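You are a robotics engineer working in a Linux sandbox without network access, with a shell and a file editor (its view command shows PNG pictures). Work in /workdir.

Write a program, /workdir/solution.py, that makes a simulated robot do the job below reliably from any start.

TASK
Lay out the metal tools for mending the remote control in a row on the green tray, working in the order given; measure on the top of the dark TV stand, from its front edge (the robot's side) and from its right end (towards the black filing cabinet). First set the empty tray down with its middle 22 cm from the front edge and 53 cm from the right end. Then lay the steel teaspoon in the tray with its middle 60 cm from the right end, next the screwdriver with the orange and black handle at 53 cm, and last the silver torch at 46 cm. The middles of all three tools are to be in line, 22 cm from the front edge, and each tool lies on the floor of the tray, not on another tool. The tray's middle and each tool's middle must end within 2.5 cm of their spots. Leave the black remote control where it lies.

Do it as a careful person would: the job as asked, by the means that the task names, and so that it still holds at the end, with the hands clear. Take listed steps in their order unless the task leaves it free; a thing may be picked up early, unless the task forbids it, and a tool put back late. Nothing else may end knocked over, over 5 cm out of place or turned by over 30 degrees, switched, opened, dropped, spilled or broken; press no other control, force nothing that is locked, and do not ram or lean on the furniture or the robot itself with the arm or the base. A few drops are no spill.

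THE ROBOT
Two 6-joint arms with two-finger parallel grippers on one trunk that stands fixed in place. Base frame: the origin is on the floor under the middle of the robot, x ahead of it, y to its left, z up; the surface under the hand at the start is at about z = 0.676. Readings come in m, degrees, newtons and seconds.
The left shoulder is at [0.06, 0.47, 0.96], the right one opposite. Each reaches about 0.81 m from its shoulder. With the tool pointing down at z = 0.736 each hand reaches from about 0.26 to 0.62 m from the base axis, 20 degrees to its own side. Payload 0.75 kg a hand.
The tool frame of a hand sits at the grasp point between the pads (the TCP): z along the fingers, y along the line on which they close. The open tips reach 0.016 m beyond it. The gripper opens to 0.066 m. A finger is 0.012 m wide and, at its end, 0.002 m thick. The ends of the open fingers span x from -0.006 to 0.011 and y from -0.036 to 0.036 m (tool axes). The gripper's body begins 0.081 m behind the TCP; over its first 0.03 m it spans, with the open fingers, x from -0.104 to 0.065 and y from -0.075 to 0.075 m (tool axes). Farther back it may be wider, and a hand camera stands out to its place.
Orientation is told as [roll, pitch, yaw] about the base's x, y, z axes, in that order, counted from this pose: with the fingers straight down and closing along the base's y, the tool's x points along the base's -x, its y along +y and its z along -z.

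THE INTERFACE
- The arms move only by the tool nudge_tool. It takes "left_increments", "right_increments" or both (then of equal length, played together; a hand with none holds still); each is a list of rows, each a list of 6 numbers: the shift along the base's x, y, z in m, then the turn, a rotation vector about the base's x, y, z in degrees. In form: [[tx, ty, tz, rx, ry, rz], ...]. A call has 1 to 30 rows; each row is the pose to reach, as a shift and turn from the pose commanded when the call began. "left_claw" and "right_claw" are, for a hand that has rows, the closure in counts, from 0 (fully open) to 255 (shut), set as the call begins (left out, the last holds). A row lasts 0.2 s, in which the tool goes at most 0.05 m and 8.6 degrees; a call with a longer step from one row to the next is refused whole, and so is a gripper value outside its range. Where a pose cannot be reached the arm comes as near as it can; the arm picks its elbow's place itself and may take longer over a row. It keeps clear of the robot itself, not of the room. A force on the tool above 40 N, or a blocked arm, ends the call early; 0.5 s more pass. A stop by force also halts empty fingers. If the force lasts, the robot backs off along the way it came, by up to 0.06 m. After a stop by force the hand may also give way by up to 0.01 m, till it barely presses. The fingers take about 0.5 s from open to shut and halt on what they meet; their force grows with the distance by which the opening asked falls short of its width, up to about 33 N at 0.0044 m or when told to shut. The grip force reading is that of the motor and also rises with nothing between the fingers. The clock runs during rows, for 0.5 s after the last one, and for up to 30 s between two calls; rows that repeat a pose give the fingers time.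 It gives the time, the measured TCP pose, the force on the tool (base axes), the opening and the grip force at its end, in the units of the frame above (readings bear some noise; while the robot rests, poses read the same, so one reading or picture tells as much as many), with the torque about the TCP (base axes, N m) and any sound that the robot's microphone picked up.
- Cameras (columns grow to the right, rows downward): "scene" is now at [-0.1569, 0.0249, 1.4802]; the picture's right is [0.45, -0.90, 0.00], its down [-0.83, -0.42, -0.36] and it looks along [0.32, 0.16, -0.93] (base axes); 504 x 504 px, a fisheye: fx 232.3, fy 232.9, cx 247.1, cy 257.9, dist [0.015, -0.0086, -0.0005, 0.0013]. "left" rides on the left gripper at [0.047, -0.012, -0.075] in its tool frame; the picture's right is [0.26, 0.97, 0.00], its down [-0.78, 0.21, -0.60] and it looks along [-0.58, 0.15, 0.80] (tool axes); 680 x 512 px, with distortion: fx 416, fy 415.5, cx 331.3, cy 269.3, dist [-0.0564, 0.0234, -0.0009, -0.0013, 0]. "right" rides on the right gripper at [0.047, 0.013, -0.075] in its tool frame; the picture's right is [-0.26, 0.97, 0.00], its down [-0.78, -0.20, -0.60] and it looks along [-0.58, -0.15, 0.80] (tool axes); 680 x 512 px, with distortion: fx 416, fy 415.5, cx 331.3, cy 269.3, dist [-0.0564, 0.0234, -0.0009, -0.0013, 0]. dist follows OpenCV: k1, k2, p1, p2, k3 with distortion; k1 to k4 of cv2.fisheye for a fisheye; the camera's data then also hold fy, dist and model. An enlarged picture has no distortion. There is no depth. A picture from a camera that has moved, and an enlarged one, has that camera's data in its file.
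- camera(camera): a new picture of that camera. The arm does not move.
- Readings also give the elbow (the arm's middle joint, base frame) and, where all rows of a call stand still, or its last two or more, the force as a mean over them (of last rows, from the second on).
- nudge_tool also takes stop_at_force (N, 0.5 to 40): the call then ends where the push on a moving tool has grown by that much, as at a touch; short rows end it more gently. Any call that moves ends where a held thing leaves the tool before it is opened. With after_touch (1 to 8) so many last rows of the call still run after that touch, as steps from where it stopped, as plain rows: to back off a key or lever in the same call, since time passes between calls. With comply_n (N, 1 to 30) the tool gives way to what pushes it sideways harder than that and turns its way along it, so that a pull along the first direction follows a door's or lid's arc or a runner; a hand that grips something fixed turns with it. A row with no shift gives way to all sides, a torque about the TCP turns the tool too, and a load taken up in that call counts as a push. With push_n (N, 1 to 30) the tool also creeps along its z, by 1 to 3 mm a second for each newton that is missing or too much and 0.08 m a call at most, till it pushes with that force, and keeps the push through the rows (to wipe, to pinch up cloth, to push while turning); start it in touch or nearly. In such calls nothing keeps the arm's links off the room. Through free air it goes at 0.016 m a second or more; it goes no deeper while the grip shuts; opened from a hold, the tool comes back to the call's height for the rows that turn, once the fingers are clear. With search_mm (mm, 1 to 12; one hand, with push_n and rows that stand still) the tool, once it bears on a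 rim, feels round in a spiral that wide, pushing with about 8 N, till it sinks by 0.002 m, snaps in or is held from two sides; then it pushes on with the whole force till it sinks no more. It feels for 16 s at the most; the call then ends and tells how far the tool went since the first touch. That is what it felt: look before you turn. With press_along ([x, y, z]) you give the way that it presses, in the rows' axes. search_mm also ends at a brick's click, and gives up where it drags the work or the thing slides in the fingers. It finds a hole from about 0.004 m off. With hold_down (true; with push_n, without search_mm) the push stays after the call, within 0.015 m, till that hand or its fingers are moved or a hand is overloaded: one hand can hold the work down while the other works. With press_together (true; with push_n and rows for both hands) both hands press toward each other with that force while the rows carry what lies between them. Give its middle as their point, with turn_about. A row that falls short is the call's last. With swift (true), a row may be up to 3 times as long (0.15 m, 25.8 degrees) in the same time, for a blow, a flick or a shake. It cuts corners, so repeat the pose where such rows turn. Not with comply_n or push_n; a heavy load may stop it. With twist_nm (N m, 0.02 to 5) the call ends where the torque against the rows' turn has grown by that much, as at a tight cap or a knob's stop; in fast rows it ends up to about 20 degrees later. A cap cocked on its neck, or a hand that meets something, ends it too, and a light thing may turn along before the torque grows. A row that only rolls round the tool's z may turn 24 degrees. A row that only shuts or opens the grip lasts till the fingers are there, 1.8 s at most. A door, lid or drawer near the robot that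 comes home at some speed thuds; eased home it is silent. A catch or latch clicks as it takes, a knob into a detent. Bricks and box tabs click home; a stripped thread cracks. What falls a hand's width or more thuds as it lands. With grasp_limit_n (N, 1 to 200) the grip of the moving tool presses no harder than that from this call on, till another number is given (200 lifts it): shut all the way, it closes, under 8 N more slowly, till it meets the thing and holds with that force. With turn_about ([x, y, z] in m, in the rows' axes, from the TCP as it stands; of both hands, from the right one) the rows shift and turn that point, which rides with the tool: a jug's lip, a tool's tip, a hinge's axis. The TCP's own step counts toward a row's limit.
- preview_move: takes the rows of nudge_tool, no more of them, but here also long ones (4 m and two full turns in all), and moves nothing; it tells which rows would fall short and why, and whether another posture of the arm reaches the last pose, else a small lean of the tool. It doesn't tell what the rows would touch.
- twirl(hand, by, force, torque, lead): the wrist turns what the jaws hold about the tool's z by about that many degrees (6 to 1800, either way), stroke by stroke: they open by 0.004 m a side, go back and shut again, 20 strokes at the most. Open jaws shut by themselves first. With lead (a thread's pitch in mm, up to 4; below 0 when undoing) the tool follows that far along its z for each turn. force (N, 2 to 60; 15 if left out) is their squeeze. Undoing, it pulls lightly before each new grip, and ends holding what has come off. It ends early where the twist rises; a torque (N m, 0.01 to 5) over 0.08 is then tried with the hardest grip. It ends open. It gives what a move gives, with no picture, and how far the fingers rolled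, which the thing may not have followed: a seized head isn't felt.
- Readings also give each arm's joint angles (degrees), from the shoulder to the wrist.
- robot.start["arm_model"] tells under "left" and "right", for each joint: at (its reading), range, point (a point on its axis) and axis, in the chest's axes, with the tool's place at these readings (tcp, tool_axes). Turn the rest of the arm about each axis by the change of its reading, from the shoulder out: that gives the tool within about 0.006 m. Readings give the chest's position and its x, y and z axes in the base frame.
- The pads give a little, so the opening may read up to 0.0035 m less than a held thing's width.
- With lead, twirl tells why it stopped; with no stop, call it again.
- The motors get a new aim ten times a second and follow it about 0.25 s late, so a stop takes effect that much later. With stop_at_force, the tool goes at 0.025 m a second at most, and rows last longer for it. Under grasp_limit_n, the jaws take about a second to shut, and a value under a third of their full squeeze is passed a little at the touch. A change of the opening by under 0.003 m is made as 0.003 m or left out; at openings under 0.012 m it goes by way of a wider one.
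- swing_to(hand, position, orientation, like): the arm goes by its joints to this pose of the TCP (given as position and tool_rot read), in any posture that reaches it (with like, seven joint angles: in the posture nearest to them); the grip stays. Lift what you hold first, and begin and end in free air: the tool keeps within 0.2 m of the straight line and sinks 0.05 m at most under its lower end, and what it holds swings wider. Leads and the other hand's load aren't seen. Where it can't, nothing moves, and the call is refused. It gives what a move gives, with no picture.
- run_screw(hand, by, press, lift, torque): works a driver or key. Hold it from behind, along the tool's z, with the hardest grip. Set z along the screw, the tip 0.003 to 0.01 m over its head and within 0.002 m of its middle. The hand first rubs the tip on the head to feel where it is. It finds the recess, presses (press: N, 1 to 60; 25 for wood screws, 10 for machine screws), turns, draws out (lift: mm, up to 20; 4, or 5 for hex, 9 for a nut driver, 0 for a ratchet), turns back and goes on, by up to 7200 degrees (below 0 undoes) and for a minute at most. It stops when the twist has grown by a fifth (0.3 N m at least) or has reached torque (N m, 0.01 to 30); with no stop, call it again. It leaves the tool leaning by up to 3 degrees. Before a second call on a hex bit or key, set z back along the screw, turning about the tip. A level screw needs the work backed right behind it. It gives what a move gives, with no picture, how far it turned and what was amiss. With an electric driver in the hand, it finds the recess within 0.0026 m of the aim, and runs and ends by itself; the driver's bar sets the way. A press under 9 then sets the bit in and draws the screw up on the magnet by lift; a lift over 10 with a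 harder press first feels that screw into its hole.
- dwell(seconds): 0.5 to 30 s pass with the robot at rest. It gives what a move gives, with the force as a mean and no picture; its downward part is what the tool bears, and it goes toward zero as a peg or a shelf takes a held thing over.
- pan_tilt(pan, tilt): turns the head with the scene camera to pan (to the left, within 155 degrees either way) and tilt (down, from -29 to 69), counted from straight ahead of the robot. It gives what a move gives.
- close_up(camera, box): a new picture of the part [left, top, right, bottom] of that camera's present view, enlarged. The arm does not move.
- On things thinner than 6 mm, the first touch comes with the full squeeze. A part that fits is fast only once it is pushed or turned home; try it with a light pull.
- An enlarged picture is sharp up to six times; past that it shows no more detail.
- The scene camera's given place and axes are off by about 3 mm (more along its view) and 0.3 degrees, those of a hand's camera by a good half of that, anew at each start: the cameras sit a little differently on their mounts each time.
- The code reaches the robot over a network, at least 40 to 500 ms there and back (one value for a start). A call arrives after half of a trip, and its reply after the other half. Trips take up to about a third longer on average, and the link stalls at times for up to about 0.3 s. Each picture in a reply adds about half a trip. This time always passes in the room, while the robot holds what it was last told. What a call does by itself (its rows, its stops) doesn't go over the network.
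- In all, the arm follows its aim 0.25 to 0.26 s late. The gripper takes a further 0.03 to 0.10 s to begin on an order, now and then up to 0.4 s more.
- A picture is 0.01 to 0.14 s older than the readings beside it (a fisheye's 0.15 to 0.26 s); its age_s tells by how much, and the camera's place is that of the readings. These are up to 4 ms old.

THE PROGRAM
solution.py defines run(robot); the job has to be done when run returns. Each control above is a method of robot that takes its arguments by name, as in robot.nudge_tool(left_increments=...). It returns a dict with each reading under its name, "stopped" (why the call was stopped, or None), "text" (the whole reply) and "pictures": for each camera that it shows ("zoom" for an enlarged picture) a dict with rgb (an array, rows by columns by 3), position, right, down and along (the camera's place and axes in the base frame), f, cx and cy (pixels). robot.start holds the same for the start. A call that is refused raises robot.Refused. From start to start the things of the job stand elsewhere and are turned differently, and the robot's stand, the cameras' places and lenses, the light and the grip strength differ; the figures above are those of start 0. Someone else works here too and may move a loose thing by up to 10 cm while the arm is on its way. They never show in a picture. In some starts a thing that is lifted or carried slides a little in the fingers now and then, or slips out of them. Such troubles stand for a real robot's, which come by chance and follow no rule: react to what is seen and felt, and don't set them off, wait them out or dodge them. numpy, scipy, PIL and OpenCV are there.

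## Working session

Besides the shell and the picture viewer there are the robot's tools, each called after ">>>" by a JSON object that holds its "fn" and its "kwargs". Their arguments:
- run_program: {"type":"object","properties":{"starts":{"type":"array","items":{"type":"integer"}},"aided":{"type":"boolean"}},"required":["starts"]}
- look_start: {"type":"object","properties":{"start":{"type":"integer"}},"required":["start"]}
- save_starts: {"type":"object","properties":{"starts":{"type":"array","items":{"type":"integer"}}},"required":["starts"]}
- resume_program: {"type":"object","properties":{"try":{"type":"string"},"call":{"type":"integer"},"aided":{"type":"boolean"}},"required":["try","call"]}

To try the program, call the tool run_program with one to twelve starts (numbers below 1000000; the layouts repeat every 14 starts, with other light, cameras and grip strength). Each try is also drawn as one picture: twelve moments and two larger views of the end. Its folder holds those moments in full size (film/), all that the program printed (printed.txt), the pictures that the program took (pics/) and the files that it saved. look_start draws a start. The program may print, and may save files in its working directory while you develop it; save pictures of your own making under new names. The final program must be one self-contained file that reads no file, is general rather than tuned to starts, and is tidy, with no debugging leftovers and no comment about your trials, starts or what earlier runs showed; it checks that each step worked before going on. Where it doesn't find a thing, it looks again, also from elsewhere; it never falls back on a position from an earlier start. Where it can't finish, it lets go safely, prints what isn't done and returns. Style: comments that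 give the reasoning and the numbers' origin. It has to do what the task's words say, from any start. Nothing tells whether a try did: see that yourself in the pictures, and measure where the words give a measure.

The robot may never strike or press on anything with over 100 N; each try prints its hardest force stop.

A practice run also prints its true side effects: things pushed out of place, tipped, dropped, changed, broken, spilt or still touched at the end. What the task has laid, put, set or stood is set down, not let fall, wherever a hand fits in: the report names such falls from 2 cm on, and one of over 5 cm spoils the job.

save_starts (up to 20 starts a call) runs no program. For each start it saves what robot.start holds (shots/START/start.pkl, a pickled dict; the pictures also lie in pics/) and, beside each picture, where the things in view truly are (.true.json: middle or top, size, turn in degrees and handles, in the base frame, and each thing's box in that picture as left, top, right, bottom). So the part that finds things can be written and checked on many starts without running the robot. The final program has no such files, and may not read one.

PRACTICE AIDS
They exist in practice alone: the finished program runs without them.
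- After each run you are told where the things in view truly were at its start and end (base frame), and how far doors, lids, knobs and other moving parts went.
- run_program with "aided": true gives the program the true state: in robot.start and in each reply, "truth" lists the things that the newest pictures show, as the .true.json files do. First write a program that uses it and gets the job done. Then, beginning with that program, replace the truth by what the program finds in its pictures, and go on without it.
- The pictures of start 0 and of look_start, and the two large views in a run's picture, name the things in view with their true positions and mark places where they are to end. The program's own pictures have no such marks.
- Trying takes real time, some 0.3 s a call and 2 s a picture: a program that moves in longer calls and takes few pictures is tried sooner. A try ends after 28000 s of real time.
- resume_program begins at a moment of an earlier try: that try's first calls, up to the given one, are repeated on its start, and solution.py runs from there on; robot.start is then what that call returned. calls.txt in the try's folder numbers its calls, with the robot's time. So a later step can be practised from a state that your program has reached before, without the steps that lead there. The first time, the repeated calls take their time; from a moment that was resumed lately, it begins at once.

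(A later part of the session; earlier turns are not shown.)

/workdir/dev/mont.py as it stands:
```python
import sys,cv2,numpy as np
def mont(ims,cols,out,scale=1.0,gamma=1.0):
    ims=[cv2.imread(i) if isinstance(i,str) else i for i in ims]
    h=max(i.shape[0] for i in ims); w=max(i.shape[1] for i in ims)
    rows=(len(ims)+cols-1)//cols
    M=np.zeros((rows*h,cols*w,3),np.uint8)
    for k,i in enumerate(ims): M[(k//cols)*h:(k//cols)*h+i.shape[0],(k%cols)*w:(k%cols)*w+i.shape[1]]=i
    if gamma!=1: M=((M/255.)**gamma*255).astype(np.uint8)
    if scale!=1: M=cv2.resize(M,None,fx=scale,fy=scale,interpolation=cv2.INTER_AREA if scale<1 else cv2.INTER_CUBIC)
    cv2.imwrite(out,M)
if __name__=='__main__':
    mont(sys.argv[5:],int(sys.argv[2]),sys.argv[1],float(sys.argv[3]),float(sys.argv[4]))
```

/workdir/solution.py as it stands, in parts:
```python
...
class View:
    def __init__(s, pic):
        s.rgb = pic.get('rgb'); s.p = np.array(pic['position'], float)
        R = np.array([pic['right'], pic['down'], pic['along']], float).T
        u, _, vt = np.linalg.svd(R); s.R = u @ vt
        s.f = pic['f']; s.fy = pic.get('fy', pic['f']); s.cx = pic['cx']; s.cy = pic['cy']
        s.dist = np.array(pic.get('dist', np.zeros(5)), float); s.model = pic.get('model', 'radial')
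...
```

View /workdir/tmp/a.png

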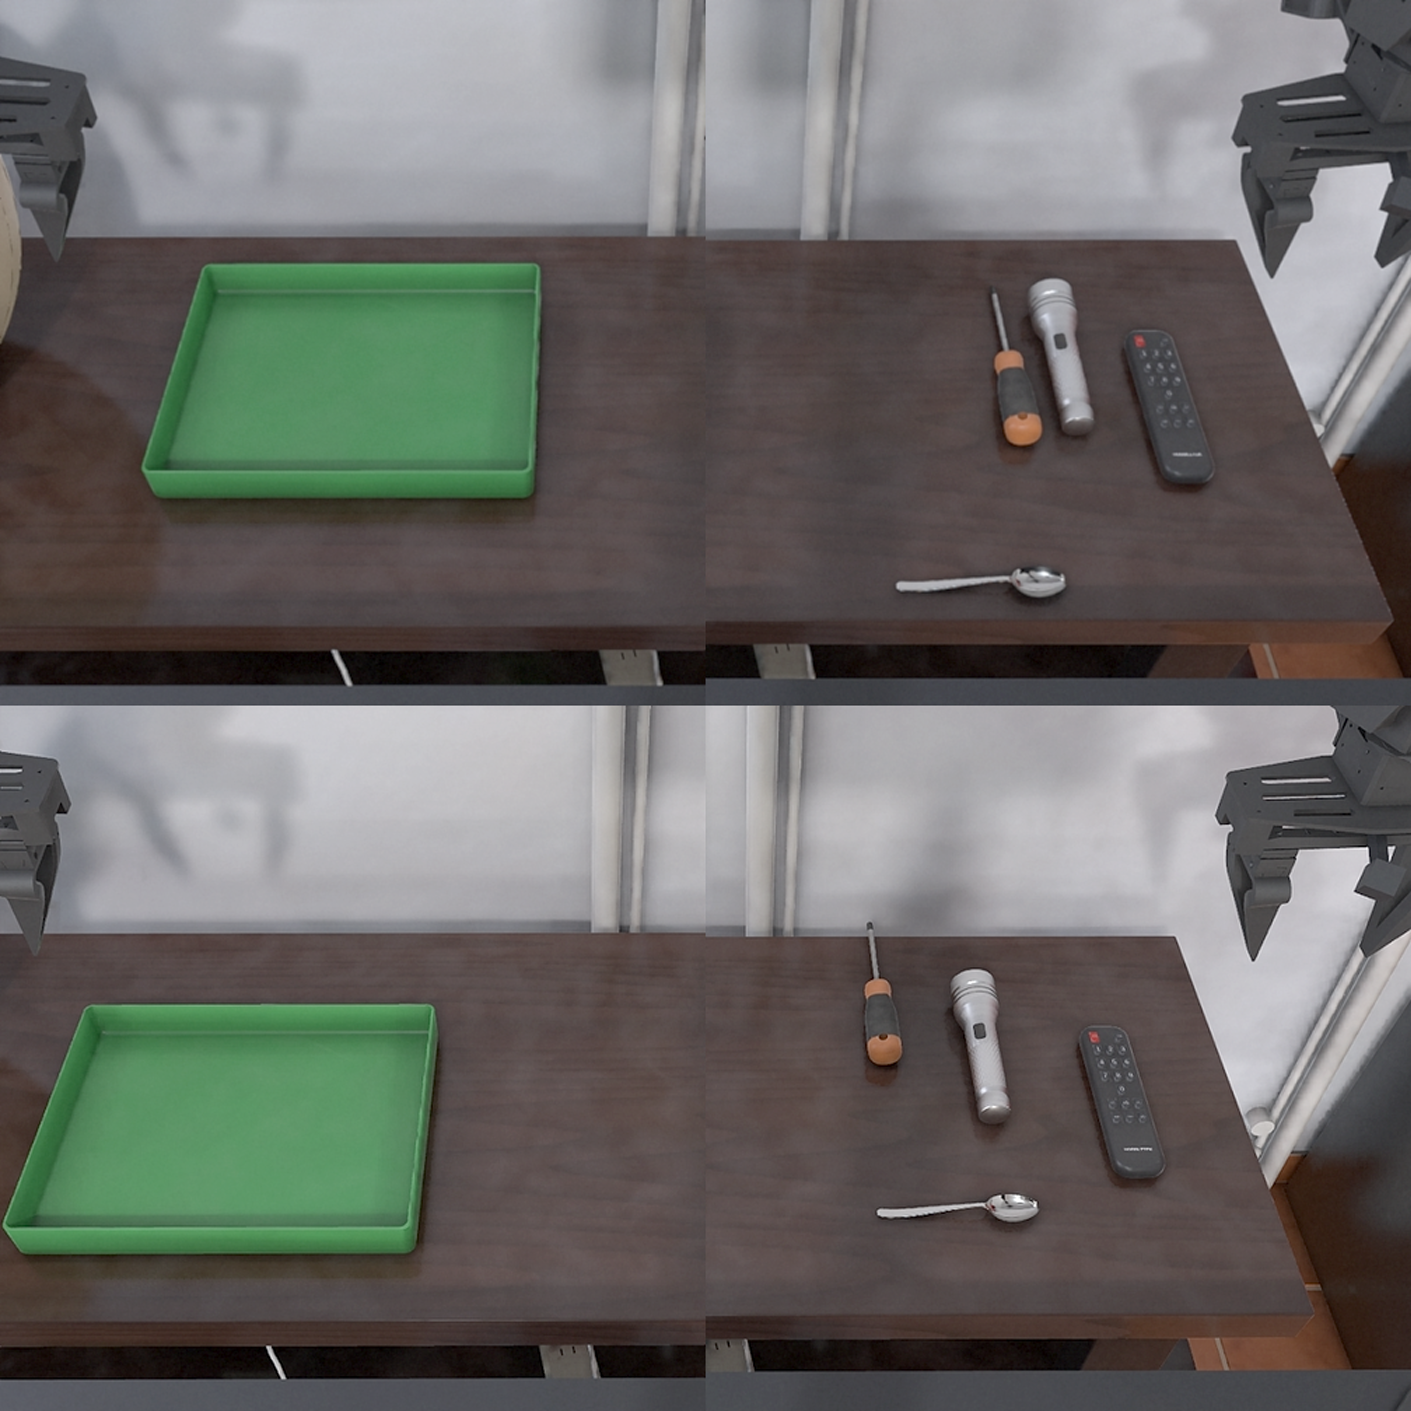

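View /workdir/tmp/b.png

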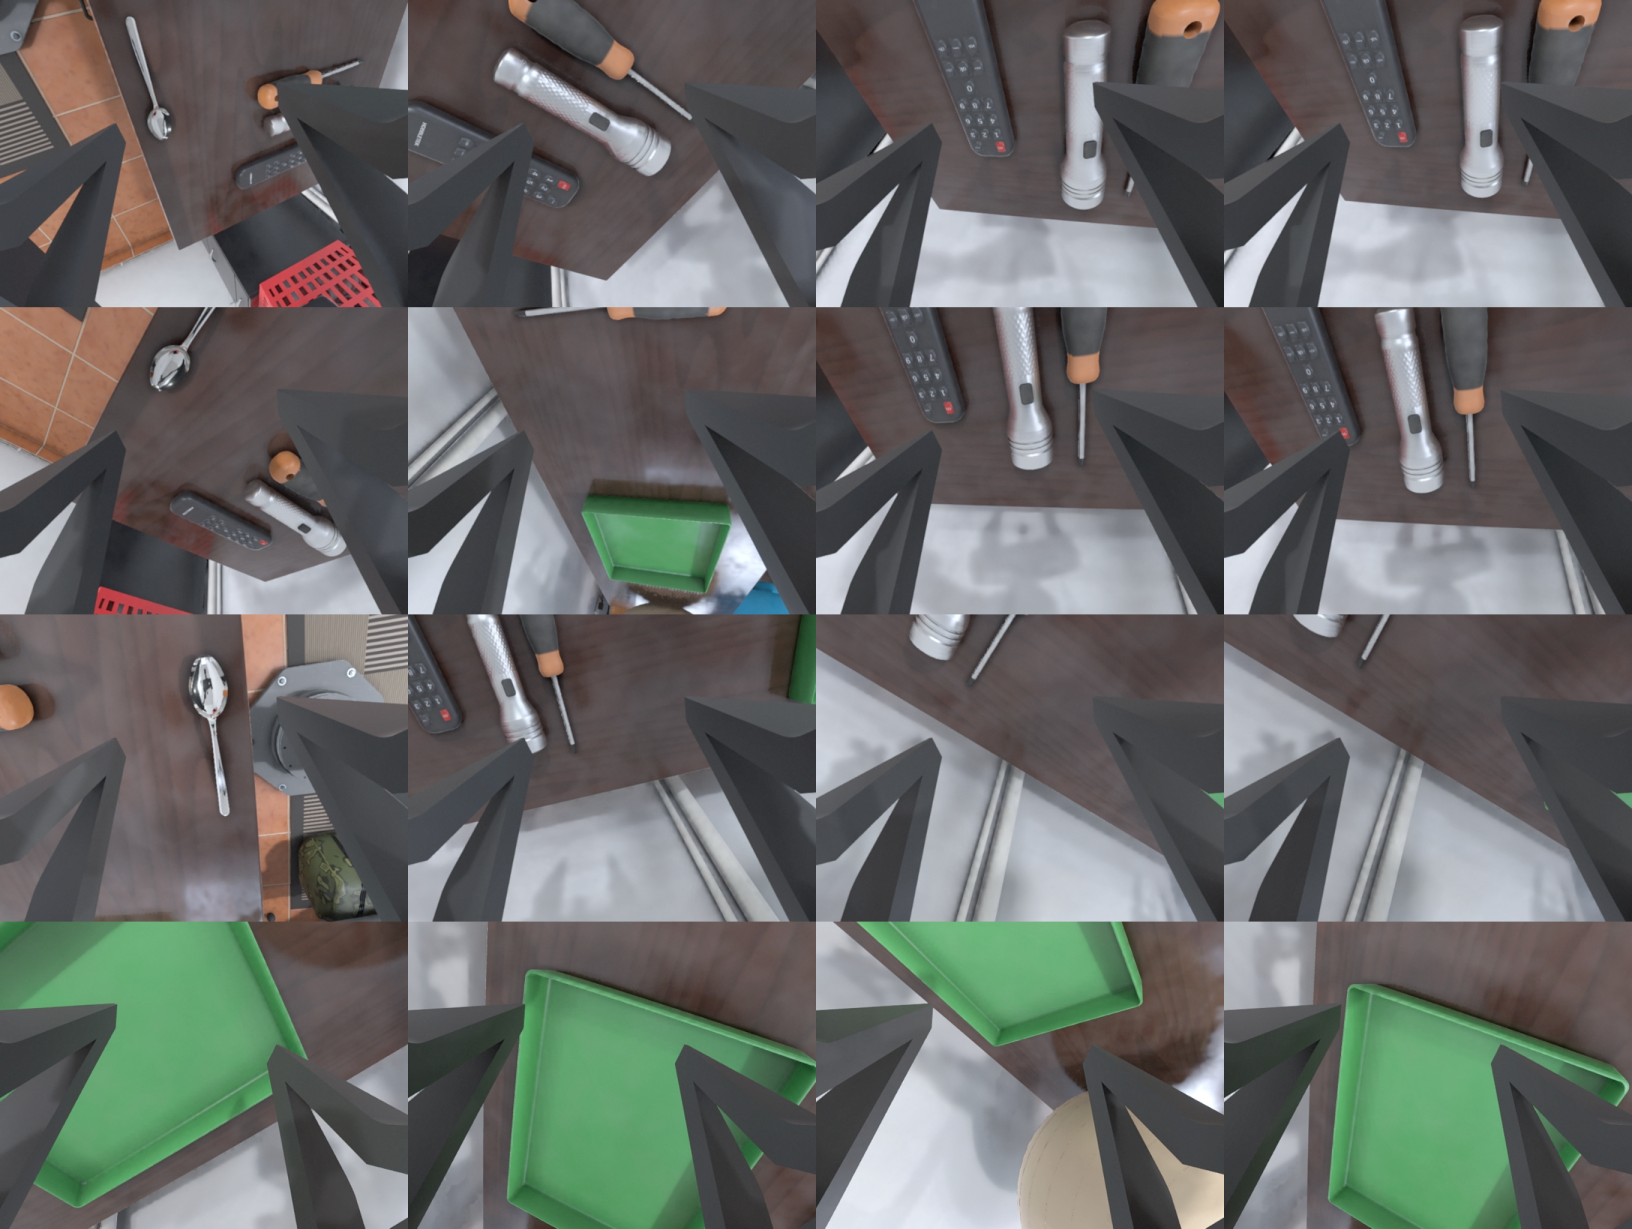

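```bash
cd /workdir; df -h . | tail -1; du -sh runs; mkdir -p src; cat > src/a_geometry.py <<'E'
"""Set the green tray on its spot, then lay the teaspoon, the screwdriver and the torch in it.

The head camera measures the stand and the things on it. The arms' readings are off by several
degrees, so each hand camera matches what it sees against that measurement and so learns where
its hand truly is. The job is a loop: look, do the first step that is not met, look again.
Lengths are in metres and angles in radians unless they are multiplied by MM or DEG.
"""
import copy

import cv2
import numpy as np
from scipy.spatial import cKDTree
from scipy.spatial.transform import Rotation

MM, DEG = 0.001, np.pi / 180
UP = np.array([0.0, 0.0, 1.0])
DOWN = np.diag([-1.0, 1.0, -1.0])   # tool axes at roll = pitch = yaw = 0
TOP = 0.676                         # height of the stand's top, from the robot's description


class Setback(Exception):
    """A step did not go as planned; the job goes on from a fresh look."""


# ---------------------------------------------------------------- geometry

def rot(vector):
    return cv2.Rodrigues(np.asarray(vector, float))[0]


def rotvec(matrix):
    return Rotation.from_matrix(matrix).as_rotvec()


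def from_rpy(degrees):
    return Rotation.from_euler('xyz', degrees, degrees=True).as_matrix() @ DOWN


def wrap(angle, period=2 * np.pi):
    return (angle + period / 2) % period - period / 2


def unit(v):
    return v / (np.linalg.norm(v, axis=-1, keepdims=True) + 1e-12)


def squared_up(axes):
    """The rotation nearest to three rounded axes, which become its columns."""
    u, _, vt = np.linalg.svd(np.array(axes, float).T)
    return u @ vt


def turning(levers):
    """For each lever, the 3 x 3 matrix that takes a small rotation to the shift of its end."""
    return np.cross(np.eye(3), levers[..., None, :]).swapaxes(-1, -2)


class View:
    """A picture with its camera's place p and axes R (columns: right, down, along)."""

    def __init__(self, picture):
        self.rgb = picture['rgb']
        self.p = np.array(picture['position'], float)
        self.R = squared_up([picture['right'], picture['down'], picture['along']])
        self.f = np.array([picture['f'], picture.get('fy', picture['f'])], float)
        self.centre = np.array([picture['cx'], picture['cy']], float)
        self.dist = np.array(picture.get('dist', np.zeros(5)), float)
        self.fisheye = picture.get('model') == 'fisheye'
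        self.clear = np.ones(self.rgb.shape[:2], np.uint8)   # 0 where the view is blocked

    def project(self, points):
        c = (points - self.p) @ self.R
        xy = c[..., :2] / np.maximum(c[..., 2:], 1e-3)
        r2 = np.minimum((xy ** 2).sum(-1, keepdims=True), 2.0 if not self.fisheye else np.inf)
        if self.fisheye:
            r = np.sqrt(r2) + 1e-9
            angle = np.arctan(r)
            xy = xy / r * angle * np.polyval(np.r_[self.dist[::-1], 1], angle ** 2)
        else:   # the tangential terms stay under a pixel and are left out
            k1, k2, _, _, k3 = self.dist
            xy = xy * (1 + r2 * (k1 + r2 * (k2 + r2 * k3)))
        return xy * self.f + self.centre

    def shows(self, pixels):
        height, width = self.clear.shape
        u, v = np.moveaxis(np.clip(np.rint(pixels), -1, 10000).astype(int), -1, 0)
        inside = (u >= 3) & (u < width - 3) & (v >= 3) & (v < height - 3)
        return inside & (self.clear[np.clip(v, 0, height - 1), np.clip(u, 0, width - 1)] > 0)


def sample(image, pixels):
    """The image's values at a two-dimensional array of pixel positions."""
    return cv2.remap(image, pixels.astype(np.float32), None, cv2.INTER_LINEAR,
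                     borderMode=cv2.BORDER_REPLICATE)

E
cat > src/d_arm.py <<'E'

# ---------------------------------------------------------------- the arms

FULL_OPENING = 0.066
# How far each joint's friction holds it back from its aim, as the readings show it.
FRICTION_LAG = np.array([0.2, 1.2, 0.7, 0.1, 0.25, 0.1]) * DEG
# Spread of the errors between read and true pose: six joint zeros, lean of the arm's foot, shift
# and turn against the head camera's frame, shift and turn of the hand camera on its mount.
ERROR_SPREAD = np.r_[np.array([0.7, 0.3, 0.4, 3.0, 1.3, 2.5]) * DEG, [0.6 * DEG] * 3,
                     [5.2 * MM] * 3, [0.45 * DEG] * 3, [1.8 * MM] * 3, [0.2 * DEG] * 3]
# What those errors leave unexplained from one picture to the next.
ERROR_DRIFT = np.r_[np.zeros(9), [1.0 * MM] * 3, [0.15 * DEG] * 3, np.zeros(6)]


class Arm:
    """One arm. Poses (p, R) are true ones, in the frame that the head camera measures in."""

    def __init__(self, robot, side):
        self.robot, self.side = robot, side
        self.sign = 1 if side == 'left' else -1
        model, chest = robot.start['arm_model'][side], np.array(robot.start['chest position'])
        self.joints = [i for i, (low, high) in enumerate(model['range']) if high > low]
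        self.home = np.radians(model['at'])[self.joints]
        self.limits = np.radians(model['range'])[self.joints]
        self.pivots = np.array(model['point'])[self.joints] + chest
        self.axes = unit(np.array(model['axis'])[self.joints])
        self.tool = np.array(model['tcp']) + chest, squared_up(model['tool_axes'])
        self.shoulder = self.pivots[1]
        self.error, self.doubt = np.zeros(len(ERROR_SPREAD)), np.diag(ERROR_SPREAD ** 2)
        self.lag, self.sag, self.way = FRICTION_LAG.copy(), np.zeros(6), np.zeros(6)
        self.read(robot.start)
        self.aim = self.reading

    def read(self, reply):
        self.q = np.radians(reply[self.side + '_joint angles'])[self.joints]
        self.reading = np.array(reply[self.side + '_position']), from_rpy(reply[self.side + '_tool_rot'])
        self.opening = reply[self.side + '_opening']

    def chain(self, q):
        """The tool's pose by the arm model, and its Jacobian."""
        R, shift, pivots, axes = np.eye(3), np.zeros(3), [], []
        for pivot, axis, angle in zip(self.pivots, self.axes, q - self.home):
            pivots.append(R @ pivot + shift)
            axes.append(R @ axis)
            R = R @ rot(axis * angle)
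            shift = pivots[-1] - R @ pivot
        p = R @ self.tool[0] + shift
        return p, R @ self.tool[1], np.vstack([np.cross(axes, p - np.array(pivots)).T, np.transpose(axes)])

    def true_pose(self, q):
        """The tool's pose with the errors learnt so far, and its Jacobian."""
        zeros, lean, shift, turn = np.split(self.error[:15], [6, 9, 12])
        p, R, jacobian = self.chain(q + zeros)
        return self.shoulder + rot(lean) @ (p - self.shoulder) + shift, rot(turn + lean) @ R, jacobian

    @property
    def pose(self):
        return self.true_pose(self.q)[:2]

    def solve(self, p, R, q=None):
        """Joint angles for a pose, near q or else with the elbow up; None if out of reach."""
        if q is None:
            q = self.home.copy()
            out, out_home = p - self.shoulder, self.tool[0] - self.shoulder
            swing = wrap(np.arctan2(out[1], out[0]) - np.arctan2(out_home[1], out_home[0]))
            twist = R @ self.tool[1].T
            q[0] += swing * self.axes[0, 2]
            q[5] += (np.arctan2(twist[1, 0] - twist[0, 1], twist[0, 0] + twist[1, 1]) - swing) * self.axes[5, 2]
            q[5] = wrap(q[5])
        for _ in range(30):
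            at, facing, jacobian = self.true_pose(q)
            miss = np.r_[p - at, rotvec(R @ facing.T)]
            if np.abs(miss).max() < 1e-4:
                return q
            step = np.linalg.solve(jacobian.T @ jacobian + 1e-5 * np.eye(6), jacobian.T @ miss)
            q = q + step * min(1, 0.3 / np.abs(step).max())
        return None

    def route(self, p, R, step):
        """Joint angles along a straight line to a pose, one set for each row."""
        p0, R0 = self.pose
        end = self.solve(p, R)
        if end is None:
            raise Setback(f'the {self.side} hand cannot reach its next pose')
        # The turn about the vertical goes the way round that keeps the wrist inside its range.
        _, _, z, w = Rotation.from_matrix(R @ R0.T).as_quat()
        rough = (end - self.q)[[0, 5]] @ self.axes[[0, 5], 2]
        twist = rough + wrap(2 * np.arctan2(z, w) - rough)
        lean = rotvec(rot(-twist * UP) @ R @ R0.T)
        rows = max(np.linalg.norm(p - p0) / step, (abs(twist) + np.linalg.norm(lean)) / (6 * DEG), 1)
        route = [self.q]
        for t in np.linspace(0, 1, int(np.ceil(rows)) + 1)[1:]:
            route.append(self.solve(p0 + t * (p - p0), rot(t * twist * UP) @ rot(t * lean) @ R0, route[-1]))
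            if route[-1] is None:
                raise Setback(f'the way of the {self.side} hand leaves its reach')
        return route[1:]

    def play(self, poses, **options):
        """Send poses of the arm model as rows, in as many calls as they need."""
        steps, (p0, R0) = [], self.aim
        for p, R in poses:   # a row may go 50 mm and 8.6 degrees
            turn = rotvec(R @ R0.T)
            parts = int(max(np.linalg.norm(p - p0) / 0.045, np.linalg.norm(turn) / (8 * DEG))) + 1
            steps += [(p0 + t * (p - p0), rot(t * turn) @ R0) for t in np.arange(1, parts + 1) / parts]
            p0, R0 = p, R
        for first in range(0, len(steps), 20):   # 20 rows turn less than half a turn
            batch, (p0, R0) = steps[first:first + 20], self.aim
            rows = [np.r_[p - p0, rotvec(R @ R0.T) / DEG].tolist() for p, R in batch]
            reply = self.robot.nudge_tool(**{self.side + '_increments': rows}, **options)
            self.read(reply)
            self.aim = batch[-1]
            if reply['stopped']:
                self.aim, self.way = self.reading, np.zeros(6)
                raise Setback(f'the {self.side} arm stopped: {reply["stopped"]}')

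    def move(self, p, R, step=0.025, free=True):
        """Go straight to a pose. Each joint is aimed ahead by its lag, in the way that it turns;
        a move through free air also shows how large lag and sag are at present."""
        before, turned_at, poses = self.way, self.q, []
        for q in self.route(p, R, step):
            clear_way = np.abs(q - turned_at) > 0.08 * DEG   # less is not worth a reversal
            self.way = np.where(clear_way, np.sign(q - turned_at), self.way)
            turned_at = np.where(clear_way, q, turned_at)
            poses.append(self.chain(q + self.sag + self.way * self.lag)[:2])
        self.play(poses + poses[-1:])
        if free:
            short = np.clip(q - self.q, -1.5 * DEG, 1.5 * DEG)
            share = np.where(self.way * before < 0, short / 2, 0)
            self.lag = np.clip(self.lag + self.way * share, 0, 2 * FRICTION_LAG)
            self.sag = np.clip(self.sag + short - share, -3 * DEG, 3 * DEG)
        return p - self.pose[0]

    def settle(self, p, R, within=1.5 * MM, step=0.025):
        """Move, and repeat while the hand rests too far from the pose."""
        for _ in range(4):
            miss = self.move(p, R, step)
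            if np.linalg.norm(miss) < within:
                return
        if np.linalg.norm(miss) > within + 6 * MM:
            raise Setback(f'the {self.side} hand stays {np.linalg.norm(miss) / MM:.0f} mm short')

    def grip(self, opening):
        claw = int(np.clip(round(255 * (1 - opening / FULL_OPENING)), 0, 255))
        self.play([self.aim] * 4, **{self.side + '_claw': claw})

    def swing(self, position, rpy):
        """Go by the joints to a pose as it reads; the aim is then known exactly."""
        self.read(self.robot.swing_to(hand=self.side, position=position, orientation=rpy))
        self.aim, self.way = (np.array(position), from_rpy(rpy)), np.zeros(6)
E
cat > dev/e5.py <<'E'

import pickle
def run(robot):
    robot.pan_tilt(pan=0, tilt=50)
    out=[]; pics=[]
    arms=[Arm(robot,s) for s in ('left','right')]
    for a in arms: a.swing([0.28,a.sign*.45,1.05],[0,0,0])
    sc=View(robot.camera(camera='scene')['pictures']['scene'])
    for a in arms:
        def go(p,rpy,**k):
            p=np.array(p)*[1,a.sign,1]; R=from_rpy(rpy); m=a.move(p,R,**k)
            print(a.side[0],p,rpy,'miss',np.round(m/MM,1),np.round(rotvec(R@a.pose[1].T)/DEG,1),'lag',np.round(a.lag/DEG,2),'sag',np.round(a.sag/DEG,2))
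        try:
            go([.4,.2,.85],[0,0,0]); go([.4,.2,.85],[0,0,0]); go([.4,.2,.80],[0,0,0]); go([.4,.2,.78],[0,0,0],step=.005)
            go([.4,.2,.783],[0,0,0]);go([.4,.2,.783],[0,0,0]); go([.403,.2,.783],[0,0,0]); go([.403,.203,.78],[0,0,0]); go([.4,.2,.85],[0,0,0])
            go([.36,.02,.85],[0,0,-90]); go([.36,.02,.80],[0,0,-90]); go([.36,.02,.78],[0,0,-90],step=.005); go([.36,.02,.783],[0,0,-90]); go([.36,.02,.85],[0,0,-90])
            go([.46,.02,.85],[0,-25,0]); go([.46,.02,.79],[0,-25,0]); go([.46,.02,.78],[0,-25,0]); go([.46,.02,.85],[0,-25,0])
            go([.35,.3,.85],[0,0,90]); go([.35,.3,.85],[0,0,-100])
            if a.side=='right':
                for yaw,op in ((0,.066),(0,.03),(90,.066),(-45,.066),(-90,.03)):
                    rpy=list(Rotation.from_matrix(rot([0,-50*DEG,0])@from_rpy([0,0,yaw])@DOWN).as_euler('xyz',degrees=True))
                    rpy=[0,0,yaw]
                    go([.45,.1,1.0],[0,0,0]) if yaw==0 else None
                    R=rot([0,35*DEG,0])@from_rpy([0,0,yaw]); a.move(np.array([.40,-.1,1.0]),R); a.grip(op)
                    u=sc.project(a.pose[0]-R[:,2]*.05); b=[int(u[0]-42),int(u[1]-42),int(u[0]+42),int(u[1]+42)]
                    pics.append((robot.close_up(camera='scene',box=b)['pictures']['zoom'],a.pose,a.opening))
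        except Setback as e: print(e)
        a.swing([0.28,a.sign*.45,1.05],[0,0,0])
    for b in ([100,180,235,315],[185,180,320,315],[270,180,405,315]): pics.append((robot.close_up(camera='scene',box=b)['pictures']['zoom'],None,None))
    pickle.dump(pics,open('log.pkl','wb'))
E
cat src/a_geometry.py src/d_arm.py dev/e5.py > solution.py; python3 -c "import solution"
```

```text
/dev/vda        252G  2.1G   80G   3% /
502M	runs
```

>>> {"fn": "run_program", "kwargs": {"starts": [3], "aided": true}}

```text
start 3: the program ran to its end; ended at 110 s after 56 calls; force stops 0; side effects: none; picture: runs/008_start3/film.png
truly, at the start (base frame, m): tent peg tray middle [0.56, 0.136, 0.696], turned 0.0 degrees; tv stand top top [0.523, -0.021, 0.676], turned -90.0 degrees; teaspoon middle [0.336, -0.27, 0.683], turned -90.0 degrees; cross screwdriver middle [0.524, -0.31, 0.691], turned 0.0 degrees; torch middle [0.531, -0.376, 0.698], turned 0.0 degrees; remote control middle [0.482, -0.44, 0.685], turned -90.0 degrees
truly, at the end (base frame, m): tent peg tray middle [0.56, 0.136, 0.696], turned 0.0 degrees; tv stand top top [0.523, -0.021, 0.676], turned -90.0 degrees; teaspoon middle [0.336, -0.27, 0.683], turned -90.0 degrees; cross screwdriver middle [0.524, -0.31, 0.691], turned 0.0 degrees; torch middle [0.531, -0.376, 0.698], turned 0.0 degrees; exercise ball middle [0.52, 0.687, 0.894], turned -90.0 degrees; remote control middle [0.482, -0.44, 0.685], turned -90.0 degrees
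7 0.   0.2 ] sag [-0.06 -1.43 -0.35 -0.07 -0.18 -0.2 ]
r [ 0.4   -0.2    0.783] [0, 0, 0] miss [-0.2 -1.1 -3.5] [-0.3  0.2 -0.1] lag [0.1  1.29 0.47 0.07 0.05 0.11] sag [-0.09 -0.96 -0.37 -0.23 -0.23 -0.11]
r [ 0.403 -0.2    0.783] [0, 0, 0] miss [0.3 0.8 2.9] [ 0.1  0.  -0.1] lag [0.09 1.14 0.47 0.   0.25 0.11] sag [-0.09 -1.11 -0.54 -0.16 -0.02 -0.07]
r [ 0.403 -0.203  0.78 ] [0, 0, 0] miss [-1.9  0.   0.7] [0.1 0.1 0.1] lag [0.09 1.28 0.65 0.07 0.28 0.11] sag [ 0.02 -1.25 -0.36 -0.09 -0.05 -0.14]
r [ 0.4  -0.2   0.85] [0, 0, 0] miss [-1.5  0.9 -0.9] [0.  0.2 0.1] lag [0.17 1.28 0.6  0.07 0.26 0.1 ] sag [ 0.1  -1.19 -0.31  0.05 -0.06 -0.14]
r [ 0.36 -0.02  0.85] [0, 0, -90] miss [ 0.7 -0.5  1.7] [ 0.1 -0.4 -0.4] lag [0.17 1.08 0.6  0.07 0.26 0.1 ] sag [ 0.1  -1.39  0.11 -0.22 -0.42  0.3 ]
r [ 0.36 -0.02  0.8 ] [0, 0, -90] miss [ 1.  -0.1  2.4] [0.  0.  0.2] lag [0.17 1.08 0.5  0.06 0.1  0.1 ] sag [ 0.   -1.54  0.   -0.2  -0.26  0.03]
r [ 0.36 -0.02  0.78] [0, 0, -90] miss [-0.1  1.7 -0.1] [-0.   0.1 -0.1] lag [0.12 1.08 0.5  0.06 0.1  0.  ] sag [ 0.05 -1.21 -0.64 -0.17  0.11  0.15]
r [ 0.36  -0.02   0.783] [0, 0, -90] miss [ 1.1 -1.   1. ] [ 0.2  0.  -0.1] lag [0.02 1.08 0.34 0.06 0.01 0.  ] sag [-0.05 -1.48 -0.48 -0.04  0.02  0.07]
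r [ 0.36 -0.02  0.85] [0, 0, -90] miss [0.3 0.1 5.1] [ 0.3  0.1 -0. ] lag [0.07 1.33 0.34 0.17 0.01 0.08] sag [-0.1  -1.73 -0.57  0.08  0.36 -0.01]
r [ 0.46 -0.02  0.85] [0, -25, 0] miss [ 0.2  0.3 -1. ] [-0.1 -0.3  0.4] lag [0.07 1.33 0.54 0.2  0.29 0.08] sag [-0.04 -1.78 -0.37 -0.11  0.08 -0.08]
r [ 0.46 -0.02  0.79] [0, -25, 0] miss [-0.8  0.4  0.2] [ 0.1 -0.3 -0.1] lag [0.07 1.25 0.54 0.2  0.29 0.2 ] sag [ 0.12 -1.86 -0.01 -0.5  -0.19  0.21]
r [ 0.46 -0.02  0.78] [0, -25, 0] miss [-0.7  1.1 -0.5] [-0.1  0.3  0.1] lag [0.1  1.25 0.54 0.2  0.29 0.2 ] sag [ 0.15 -1.6  -0.51 -0.14  0.18 -0.13]
r [ 0.46 -0.02  0.85] [0, -25, 0] miss [ 0.2 -0.2  0.3] [ 0.5 -0.3 -0. ] lag [0.1  1.48 0.09 0.12 0.   0.  ] sag [ 0.11 -1.83 -0.06 -0.22 -0.3   0.08]
r [ 0.35 -0.3   0.85] [0, 0, 90] miss [-5.6 -1.7 -7.9] [-0.7  1.6 -0.1] lag [0.05 1.48 0.3  0.   0.   0.  ] sag [ 0.17 -0.78  0.15 -0.1  -0.05  0.18]
r [ 0.35 -0.3   0.85] [0, 0, -100] miss [ 0.9  0.  -2.3] [ 0.1  0.1 -0.3] lag [0.05 1.48 0.3  0.08 0.15 0.04] sag [ 0.03 -0.33  0.07 -0.02 -0.19  0.21]
r [ 0.45 -0.1   1.  ] [0, 0, 0] miss [ 0.5  0.6 16.7] [ 1.2 -1.3  0.6] lag [0.05 0.93 0.93 0.08 0.44 0.2 ] sag [ 0.03 -0.87 -0.56  0.02  0.1  -0.06]
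the right hand cannot reach its next pose
```

```bash
cd /workdir; cut -c1-150 runs/008_start3/printed.txt | head -30; ls runs/008_start3/pics | grep png; python3 dev/mont.py tmp/a.png 3 1.0 0.7 runs/008_start3/pics/*zoom.png
```

```text
l [0.4  0.2  0.85] [0, 0, 0] miss [ 0.7 -2.4 12.1] [-0.8 -1.6  0. ] lag [0.2  1.2  0.7  0.1  0.25 0.1 ] sag [ 0.34 -1.5   0.48 -0.37 -0.37  0.57]
l [0.4  0.2  0.85] [0, 0, 0] miss [ 2.  -2.   0.3] [-0.5  0.2  0.1] lag [0.2  1.04 0.39 0.   0.25 0.1 ] sag [ 0.18 -1.34  0.17 -0.1  -0.23  0.24]
l [0.4 0.2 0.8] [0, 0, 0] miss [ 1.  -2.  -0.1] [-0.2  0.1  0.1] lag [0.18 1.18 0.39 0.12 0.25 0.12] sag [ 0.19 -1.2  -0.33  0.02 -0.08  0.22]
l [0.4  0.2  0.78] [0, 0, 0] miss [ 0.5 -0.2  2.6] [-0.1 -0.3 -0.3] lag [0.18 1.18 0.35 0.12 0.25 0.12] sag [ 0.23 -1.58 -0.29 -0.14 -0.05  0.08]
l [0.4   0.2   0.783] [0, 0, 0] miss [-2.2  0.6 -3.9] [0.2 0.5 0.4] lag [0.18 0.96 0.35 0.   0.22 0.12] sag [ 0.27 -1.36 -0.14 -0.02 -0.07  0.34]
l [0.4   0.2   0.783] [0, 0, 0] miss [ 0.1 -0.6  0.3] [-0.1 -0.1 -0.1] lag [0.18 0.93 0.37 0.02 0.22 0.1 ] sag [ 0.31 -1.38 -0.12 -0.01 -0.22  0.33]
l [0.403 0.2   0.783] [0, 0, 0] miss [1.3 1.2 0.2] [-0.  -0.1 -0.1] lag [0.18 0.93 0.37 0.02 0.22 0.2 ] sag [ 0.1  -1.41 -0.12 -0.07 -0.26  0.18]
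l [0.403 0.203 0.78 ] [0, 0, 0] miss [-1.3  0.4 -0.5] [ 0.2  0.2 -0.1] lag [0.18 0.93 0.44 0.02 0.17 0.2 ] sag [ 0.18 -1.42 -0.05 -0.13 -0.21  0.19]
l [0.4  0.2  0.85] [0, 0, 0] miss [-0.1  1.5  2.8] [-0.1 -0.   0. ] lag [0.1  1.16 0.35 0.02 0.29 0.13] sag [ 0.1  -1.66  0.04 -0.1  -0.09  0.13]
l [0.36 0.02 0.85] [0, 0, -90] miss [ 1.1 -2.3  3.4] [-0.4 -0.2 -0. ] lag [0.1  1.16 0.35 0.02 0.29 0.15] sag [ 0.11 -1.66 -0.62 -0.02  0.11  0.11]
l [0.36 0.02 0.8 ] [0, 0, -90] miss [-1.8  3.8 -1.6] [0.1 0.1 0.1] lag [0.1  1.16 1.1  0.02 0.5  0.15] sag [ 0.02 -2.32  0.13  0.05 -0.3   0.08]
l [0.36 0.02 0.78] [0, 0, -90] miss [ 0.5  0.3 -2.5] [0.2 0.2 0.4] lag [0.14 1.16 1.1  0.02 0.5  0.15] sag [-0.02 -1.9  -0.18  0.12 -0.18  0.35]
l [0.36  0.02  0.783] [0, 0, -90] miss [-2.7  3.4 -5.3] [ 0.2  0.2 -0.2] lag [0.14 1.16 0.39 0.02 0.04 0.04] sag [-0.01 -2.07  0.53  0.19 -0.64  0.23]
l [0.36 0.02 0.85] [0, 0, -90] miss [-0.1 -1.5  1.1] [ 0.2  0.1 -0.6] lag [0.14 0.96 0.39 0.02 0.04 0.2 ] sag [ 0.1  -1.87 -0.43  0.17  0.16  0.02]
l [0.46 0.02 0.85] [0, -25, 0] miss [ 2.2  1.7 -4.2] [ 0.6 -0.1  0. ] lag [0.07 1.26 0.39 0.2  0.04 0.17] sag [ 0.02 -1.57 -0.7  -0.03  0.23 -0.01]
l [0.46 0.02 0.79] [0, -25, 0] miss [0.2 2.  0.8] [-0.2 -0.1 -0.1] lag [0.14 1.26 0.93 0.2  0.41 0.17] sag [-0.05 -2.18 -0.16 -0.14 -0.15  0.1 ]
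l [0.46 0.02 0.78] [0, -25, 0] miss [ 0.1  0.1 -0.2] [-0.2 -0.  -0.1] lag [0.14 1.26 0.93 0.2  0.41 0.17] sag [-0.11 -2.28  0.08 -0.1  -0.45  0.07]
l [0.46 0.02 0.85] [0, -25, 0] miss [-0.6 -0.2 -7.2] [ 0.5  0.3 -0.2] lag [0.14 0.86 1.01 0.2  0.34 0.2 ] sag [-0.06 -1.88 -0.01 -0.09 -0.52 -0.  ]
l [0.35 0.3  0.85] [0, 0, 90] miss [ 1.3 -1.3 -1.2] [0.4 0.7 0.1] lag [0.14 0.86 0.55 0.2  0.   0.2 ] sag [-0.01 -1.05 -0.47 -0.04 -0.08  0.08]
l [0.35 0.3  0.85] [0, 0, -100] miss [-2.6  0.9 -1.5] [-0.   0.4  0.1] lag [0.13 0.84 0.32 0.08 0.   0.2 ] sag [-0.02 -1.08 -0.25  0.08 -0.16  0.06]
r [ 0.4  -0.2   0.85] [0, 0, 0] miss [ 2.9 -0.1 11.1] [ 0.8 -1.4 -0.1] lag [0.2  1.2  0.7  0.1  0.25 0.1 ] sag [-0.14 -1.5   0.3  -0.26 -0.23  0.09]
r [ 0.4  -0.2   0.85] [0, 0, 0] miss [0.4 3.1 2.5] [ 0.4 -0.   0.2] lag [0.12 1.22 0.45 0.1  0.25 0.1 ] sag [-0.06 -1.52  0.05  0.08  0.05 -0.12]
r [ 0.4 -0.2  0.8] [0, 0, 0] miss [1.1 0.3 1.8] [ 0.  -0.1 -0.1] lag [0.1  1.18 0.45 0.07 0.25 0.06] sag [-0.08 -1.57 -0.22  0.05  0.34 -0.07]
r [ 0.4  -0.2   0.78] [0, 0, 0] miss [-0.2  0.2 -1.9] [-0.1  0.  -0.3] lag [0.1  1.18 0.45 0.07 0.25 0.2 ] sag [-0.02 -1.32 -0.21 -0.01  0.12  0.12]
r [ 0.4   -0.2    0.783] [0, 0, 0] miss [3.2 2.  2.2] [ 0.6 -0.8  0.3] lag [0.1  1.29 0.45 0.07 0.   0.2 ] sag [-0.06 -1.43 -0.35 -0.07 -0.18 -0.2 ]
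r [ 0.4   -0.2    0.783] [0, 0, 0] miss [-0.2 -1.1 -3.5] [-0.3  0.2 -0.1] lag [0.1  1.29 0.47 0.07 0.05 0.11] sag [-0.09 -0.96 -0.37 -0.23 -0.23 -0.11
r [ 0.403 -0.2    0.783] [0, 0, 0] miss [0.3 0.8 2.9] [ 0.1  0.  -0.1] lag [0.09 1.14 0.47 0.   0.25 0.11] sag [-0.09 -1.11 -0.54 -0.16 -0.02 -0.07]
r [ 0.403 -0.203  0.78 ] [0, 0, 0] miss [-1.9  0.   0.7] [0.1 0.1 0.1] lag [0.09 1.28 0.65 0.07 0.28 0.11] sag [ 0.02 -1.25 -0.36 -0.09 -0.05 -0.14]
r [ 0.4  -0.2   0.85] [0, 0, 0] miss [-1.5  0.9 -0.9] [0.  0.2 0.1] lag [0.17 1.28 0.6  0.07 0.26 0.1 ] sag [ 0.1  -1.19 -0.31  0.05 -0.06 -0.14]
r [ 0.36 -0.02  0.85] [0, 0, -90] miss [ 0.7 -0.5  1.7] [ 0.1 -0.4 -0.4] lag [0.17 1.08 0.6  0.07 0.26 0.1 ] sag [ 0.1  -1.39  0.11 -0.22 -0.42  0.3 ]
000_left.png
000_right.png
000_scene.png
004_scene.png
070_zoom.png
071_zoom.png
072_zoom.png
```

View /workdir/tmp/a.png

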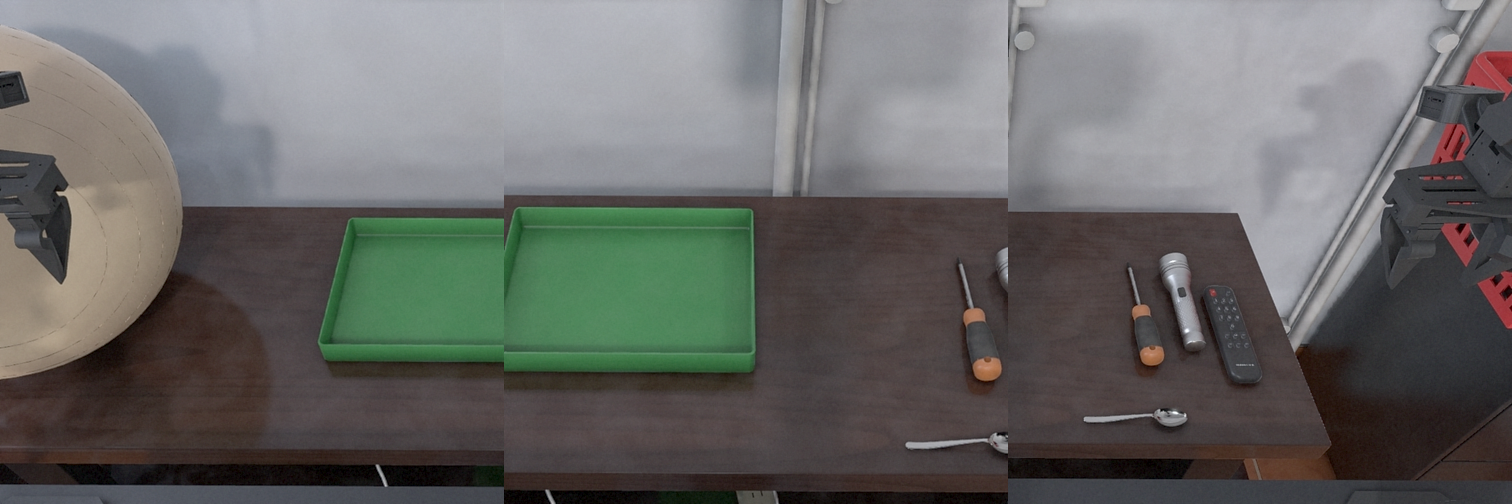

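```bash
cd /workdir; cat > dev/e5.py <<'E'

import pickle
def run(robot):
    robot.pan_tilt(pan=0, tilt=50)
    out=[]; pics=[]
    arms=[Arm(robot,s) for s in ('left','right')]
    for a in arms: a.swing([0.3,a.sign*.38,1.05],[0,0,0])
    sc=View(robot.camera(camera='scene')['pictures']['scene'])
    a=arms[1]; rng=np.random.default_rng(0)
    def raw(p,R,hold,tag):
        p0,R0=a.aim; n=int(np.linalg.norm(p-p0)/.02)+1
        a.play([(p0+(p-p0)*(i+1)/n,R) for i in range(n)]+[(p,R)]*hold)
        out.append((tag,p,R,a.solve(p,R),a.q,a.reading,a.chain(a.q)[:2]))
    R=from_rpy([0,0,0]); p=np.array([.42,-.2,.9]); raw(p,R,1,'go')
    for k in range(4): raw(p,R,0,'rest')
    for k in range(12): p=p+[0,0,-.004]; raw(p,R,0,'down')
    for k in range(2): raw(p,R,0,'rest')
    for k in range(14): p=p+[0,0,.004]; raw(p,R,1,'up')
    for k in range(2): raw(p,R,0,'rest')
    for k in range(8): p=p+[0,0,-.015]; raw(p,R,3,'DOWN'); raw(p,R,0,'rest')
    for k in range(60): p=np.array([.42,-.2,.86])+rng.uniform(-.05,.05,3); raw(p,R,1,'rand')
    for rpy,op in (([0,0,0],.066),([0,0,0],.03),([0,0,-90],.066),([0,0,-45],.066),([0,0,90],.066)):
        a.move(np.array([.45,-.15,1.0]),from_rpy(rpy)); a.grip(op)
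        u=sc.project(a.pose[0]-a.pose[1][:,2]*.05); b=[int(u[0]-42),int(u[1]-42),int(u[0]+42),int(u[1]+42)]
        pics.append((robot.close_up(camera='scene',box=b)['pictures']['zoom'],a.pose,a.opening))
    pickle.dump((out,pics),open('log.pkl','wb'))
E
cat src/a_geometry.py src/d_arm.py dev/e5.py > solution.py; python3 -c "import solution"
```

```text
(no output)
```

>>> {"fn": "run_program", "kwargs": {"starts": [3], "aided": true}}

```text
start 3: the program ran to its end; ended at 189 s after 131 calls; force stops 0; side effects: none; picture: runs/009_start3/film.png
truly, at the start (base frame, m): tent peg tray middle [0.56, 0.136, 0.696], turned 0.0 degrees; tv stand top top [0.523, -0.021, 0.676], turned -90.0 degrees; teaspoon middle [0.336, -0.27, 0.683], turned -90.0 degrees; cross screwdriver middle [0.524, -0.31, 0.691], turned 0.0 degrees; torch middle [0.531, -0.376, 0.698], turned 0.0 degrees; remote control middle [0.482, -0.44, 0.685], turned -90.0 degrees
truly, at the end (base frame, m): tent peg tray middle [0.56, 0.136, 0.696], turned 0.0 degrees; tv stand top top [0.523, -0.021, 0.676], turned -90.0 degrees; teaspoon middle [0.336, -0.27, 0.683], turned -90.0 degrees; cross screwdriver middle [0.524, -0.31, 0.691], turned 0.0 degrees; torch middle [0.531, -0.376, 0.698], turned 0.0 degrees; exercise ball middle [0.52, 0.687, 0.894], turned -90.0 degrees; remote control middle [0.482, -0.44, 0.685], turned -90.0 degrees
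```

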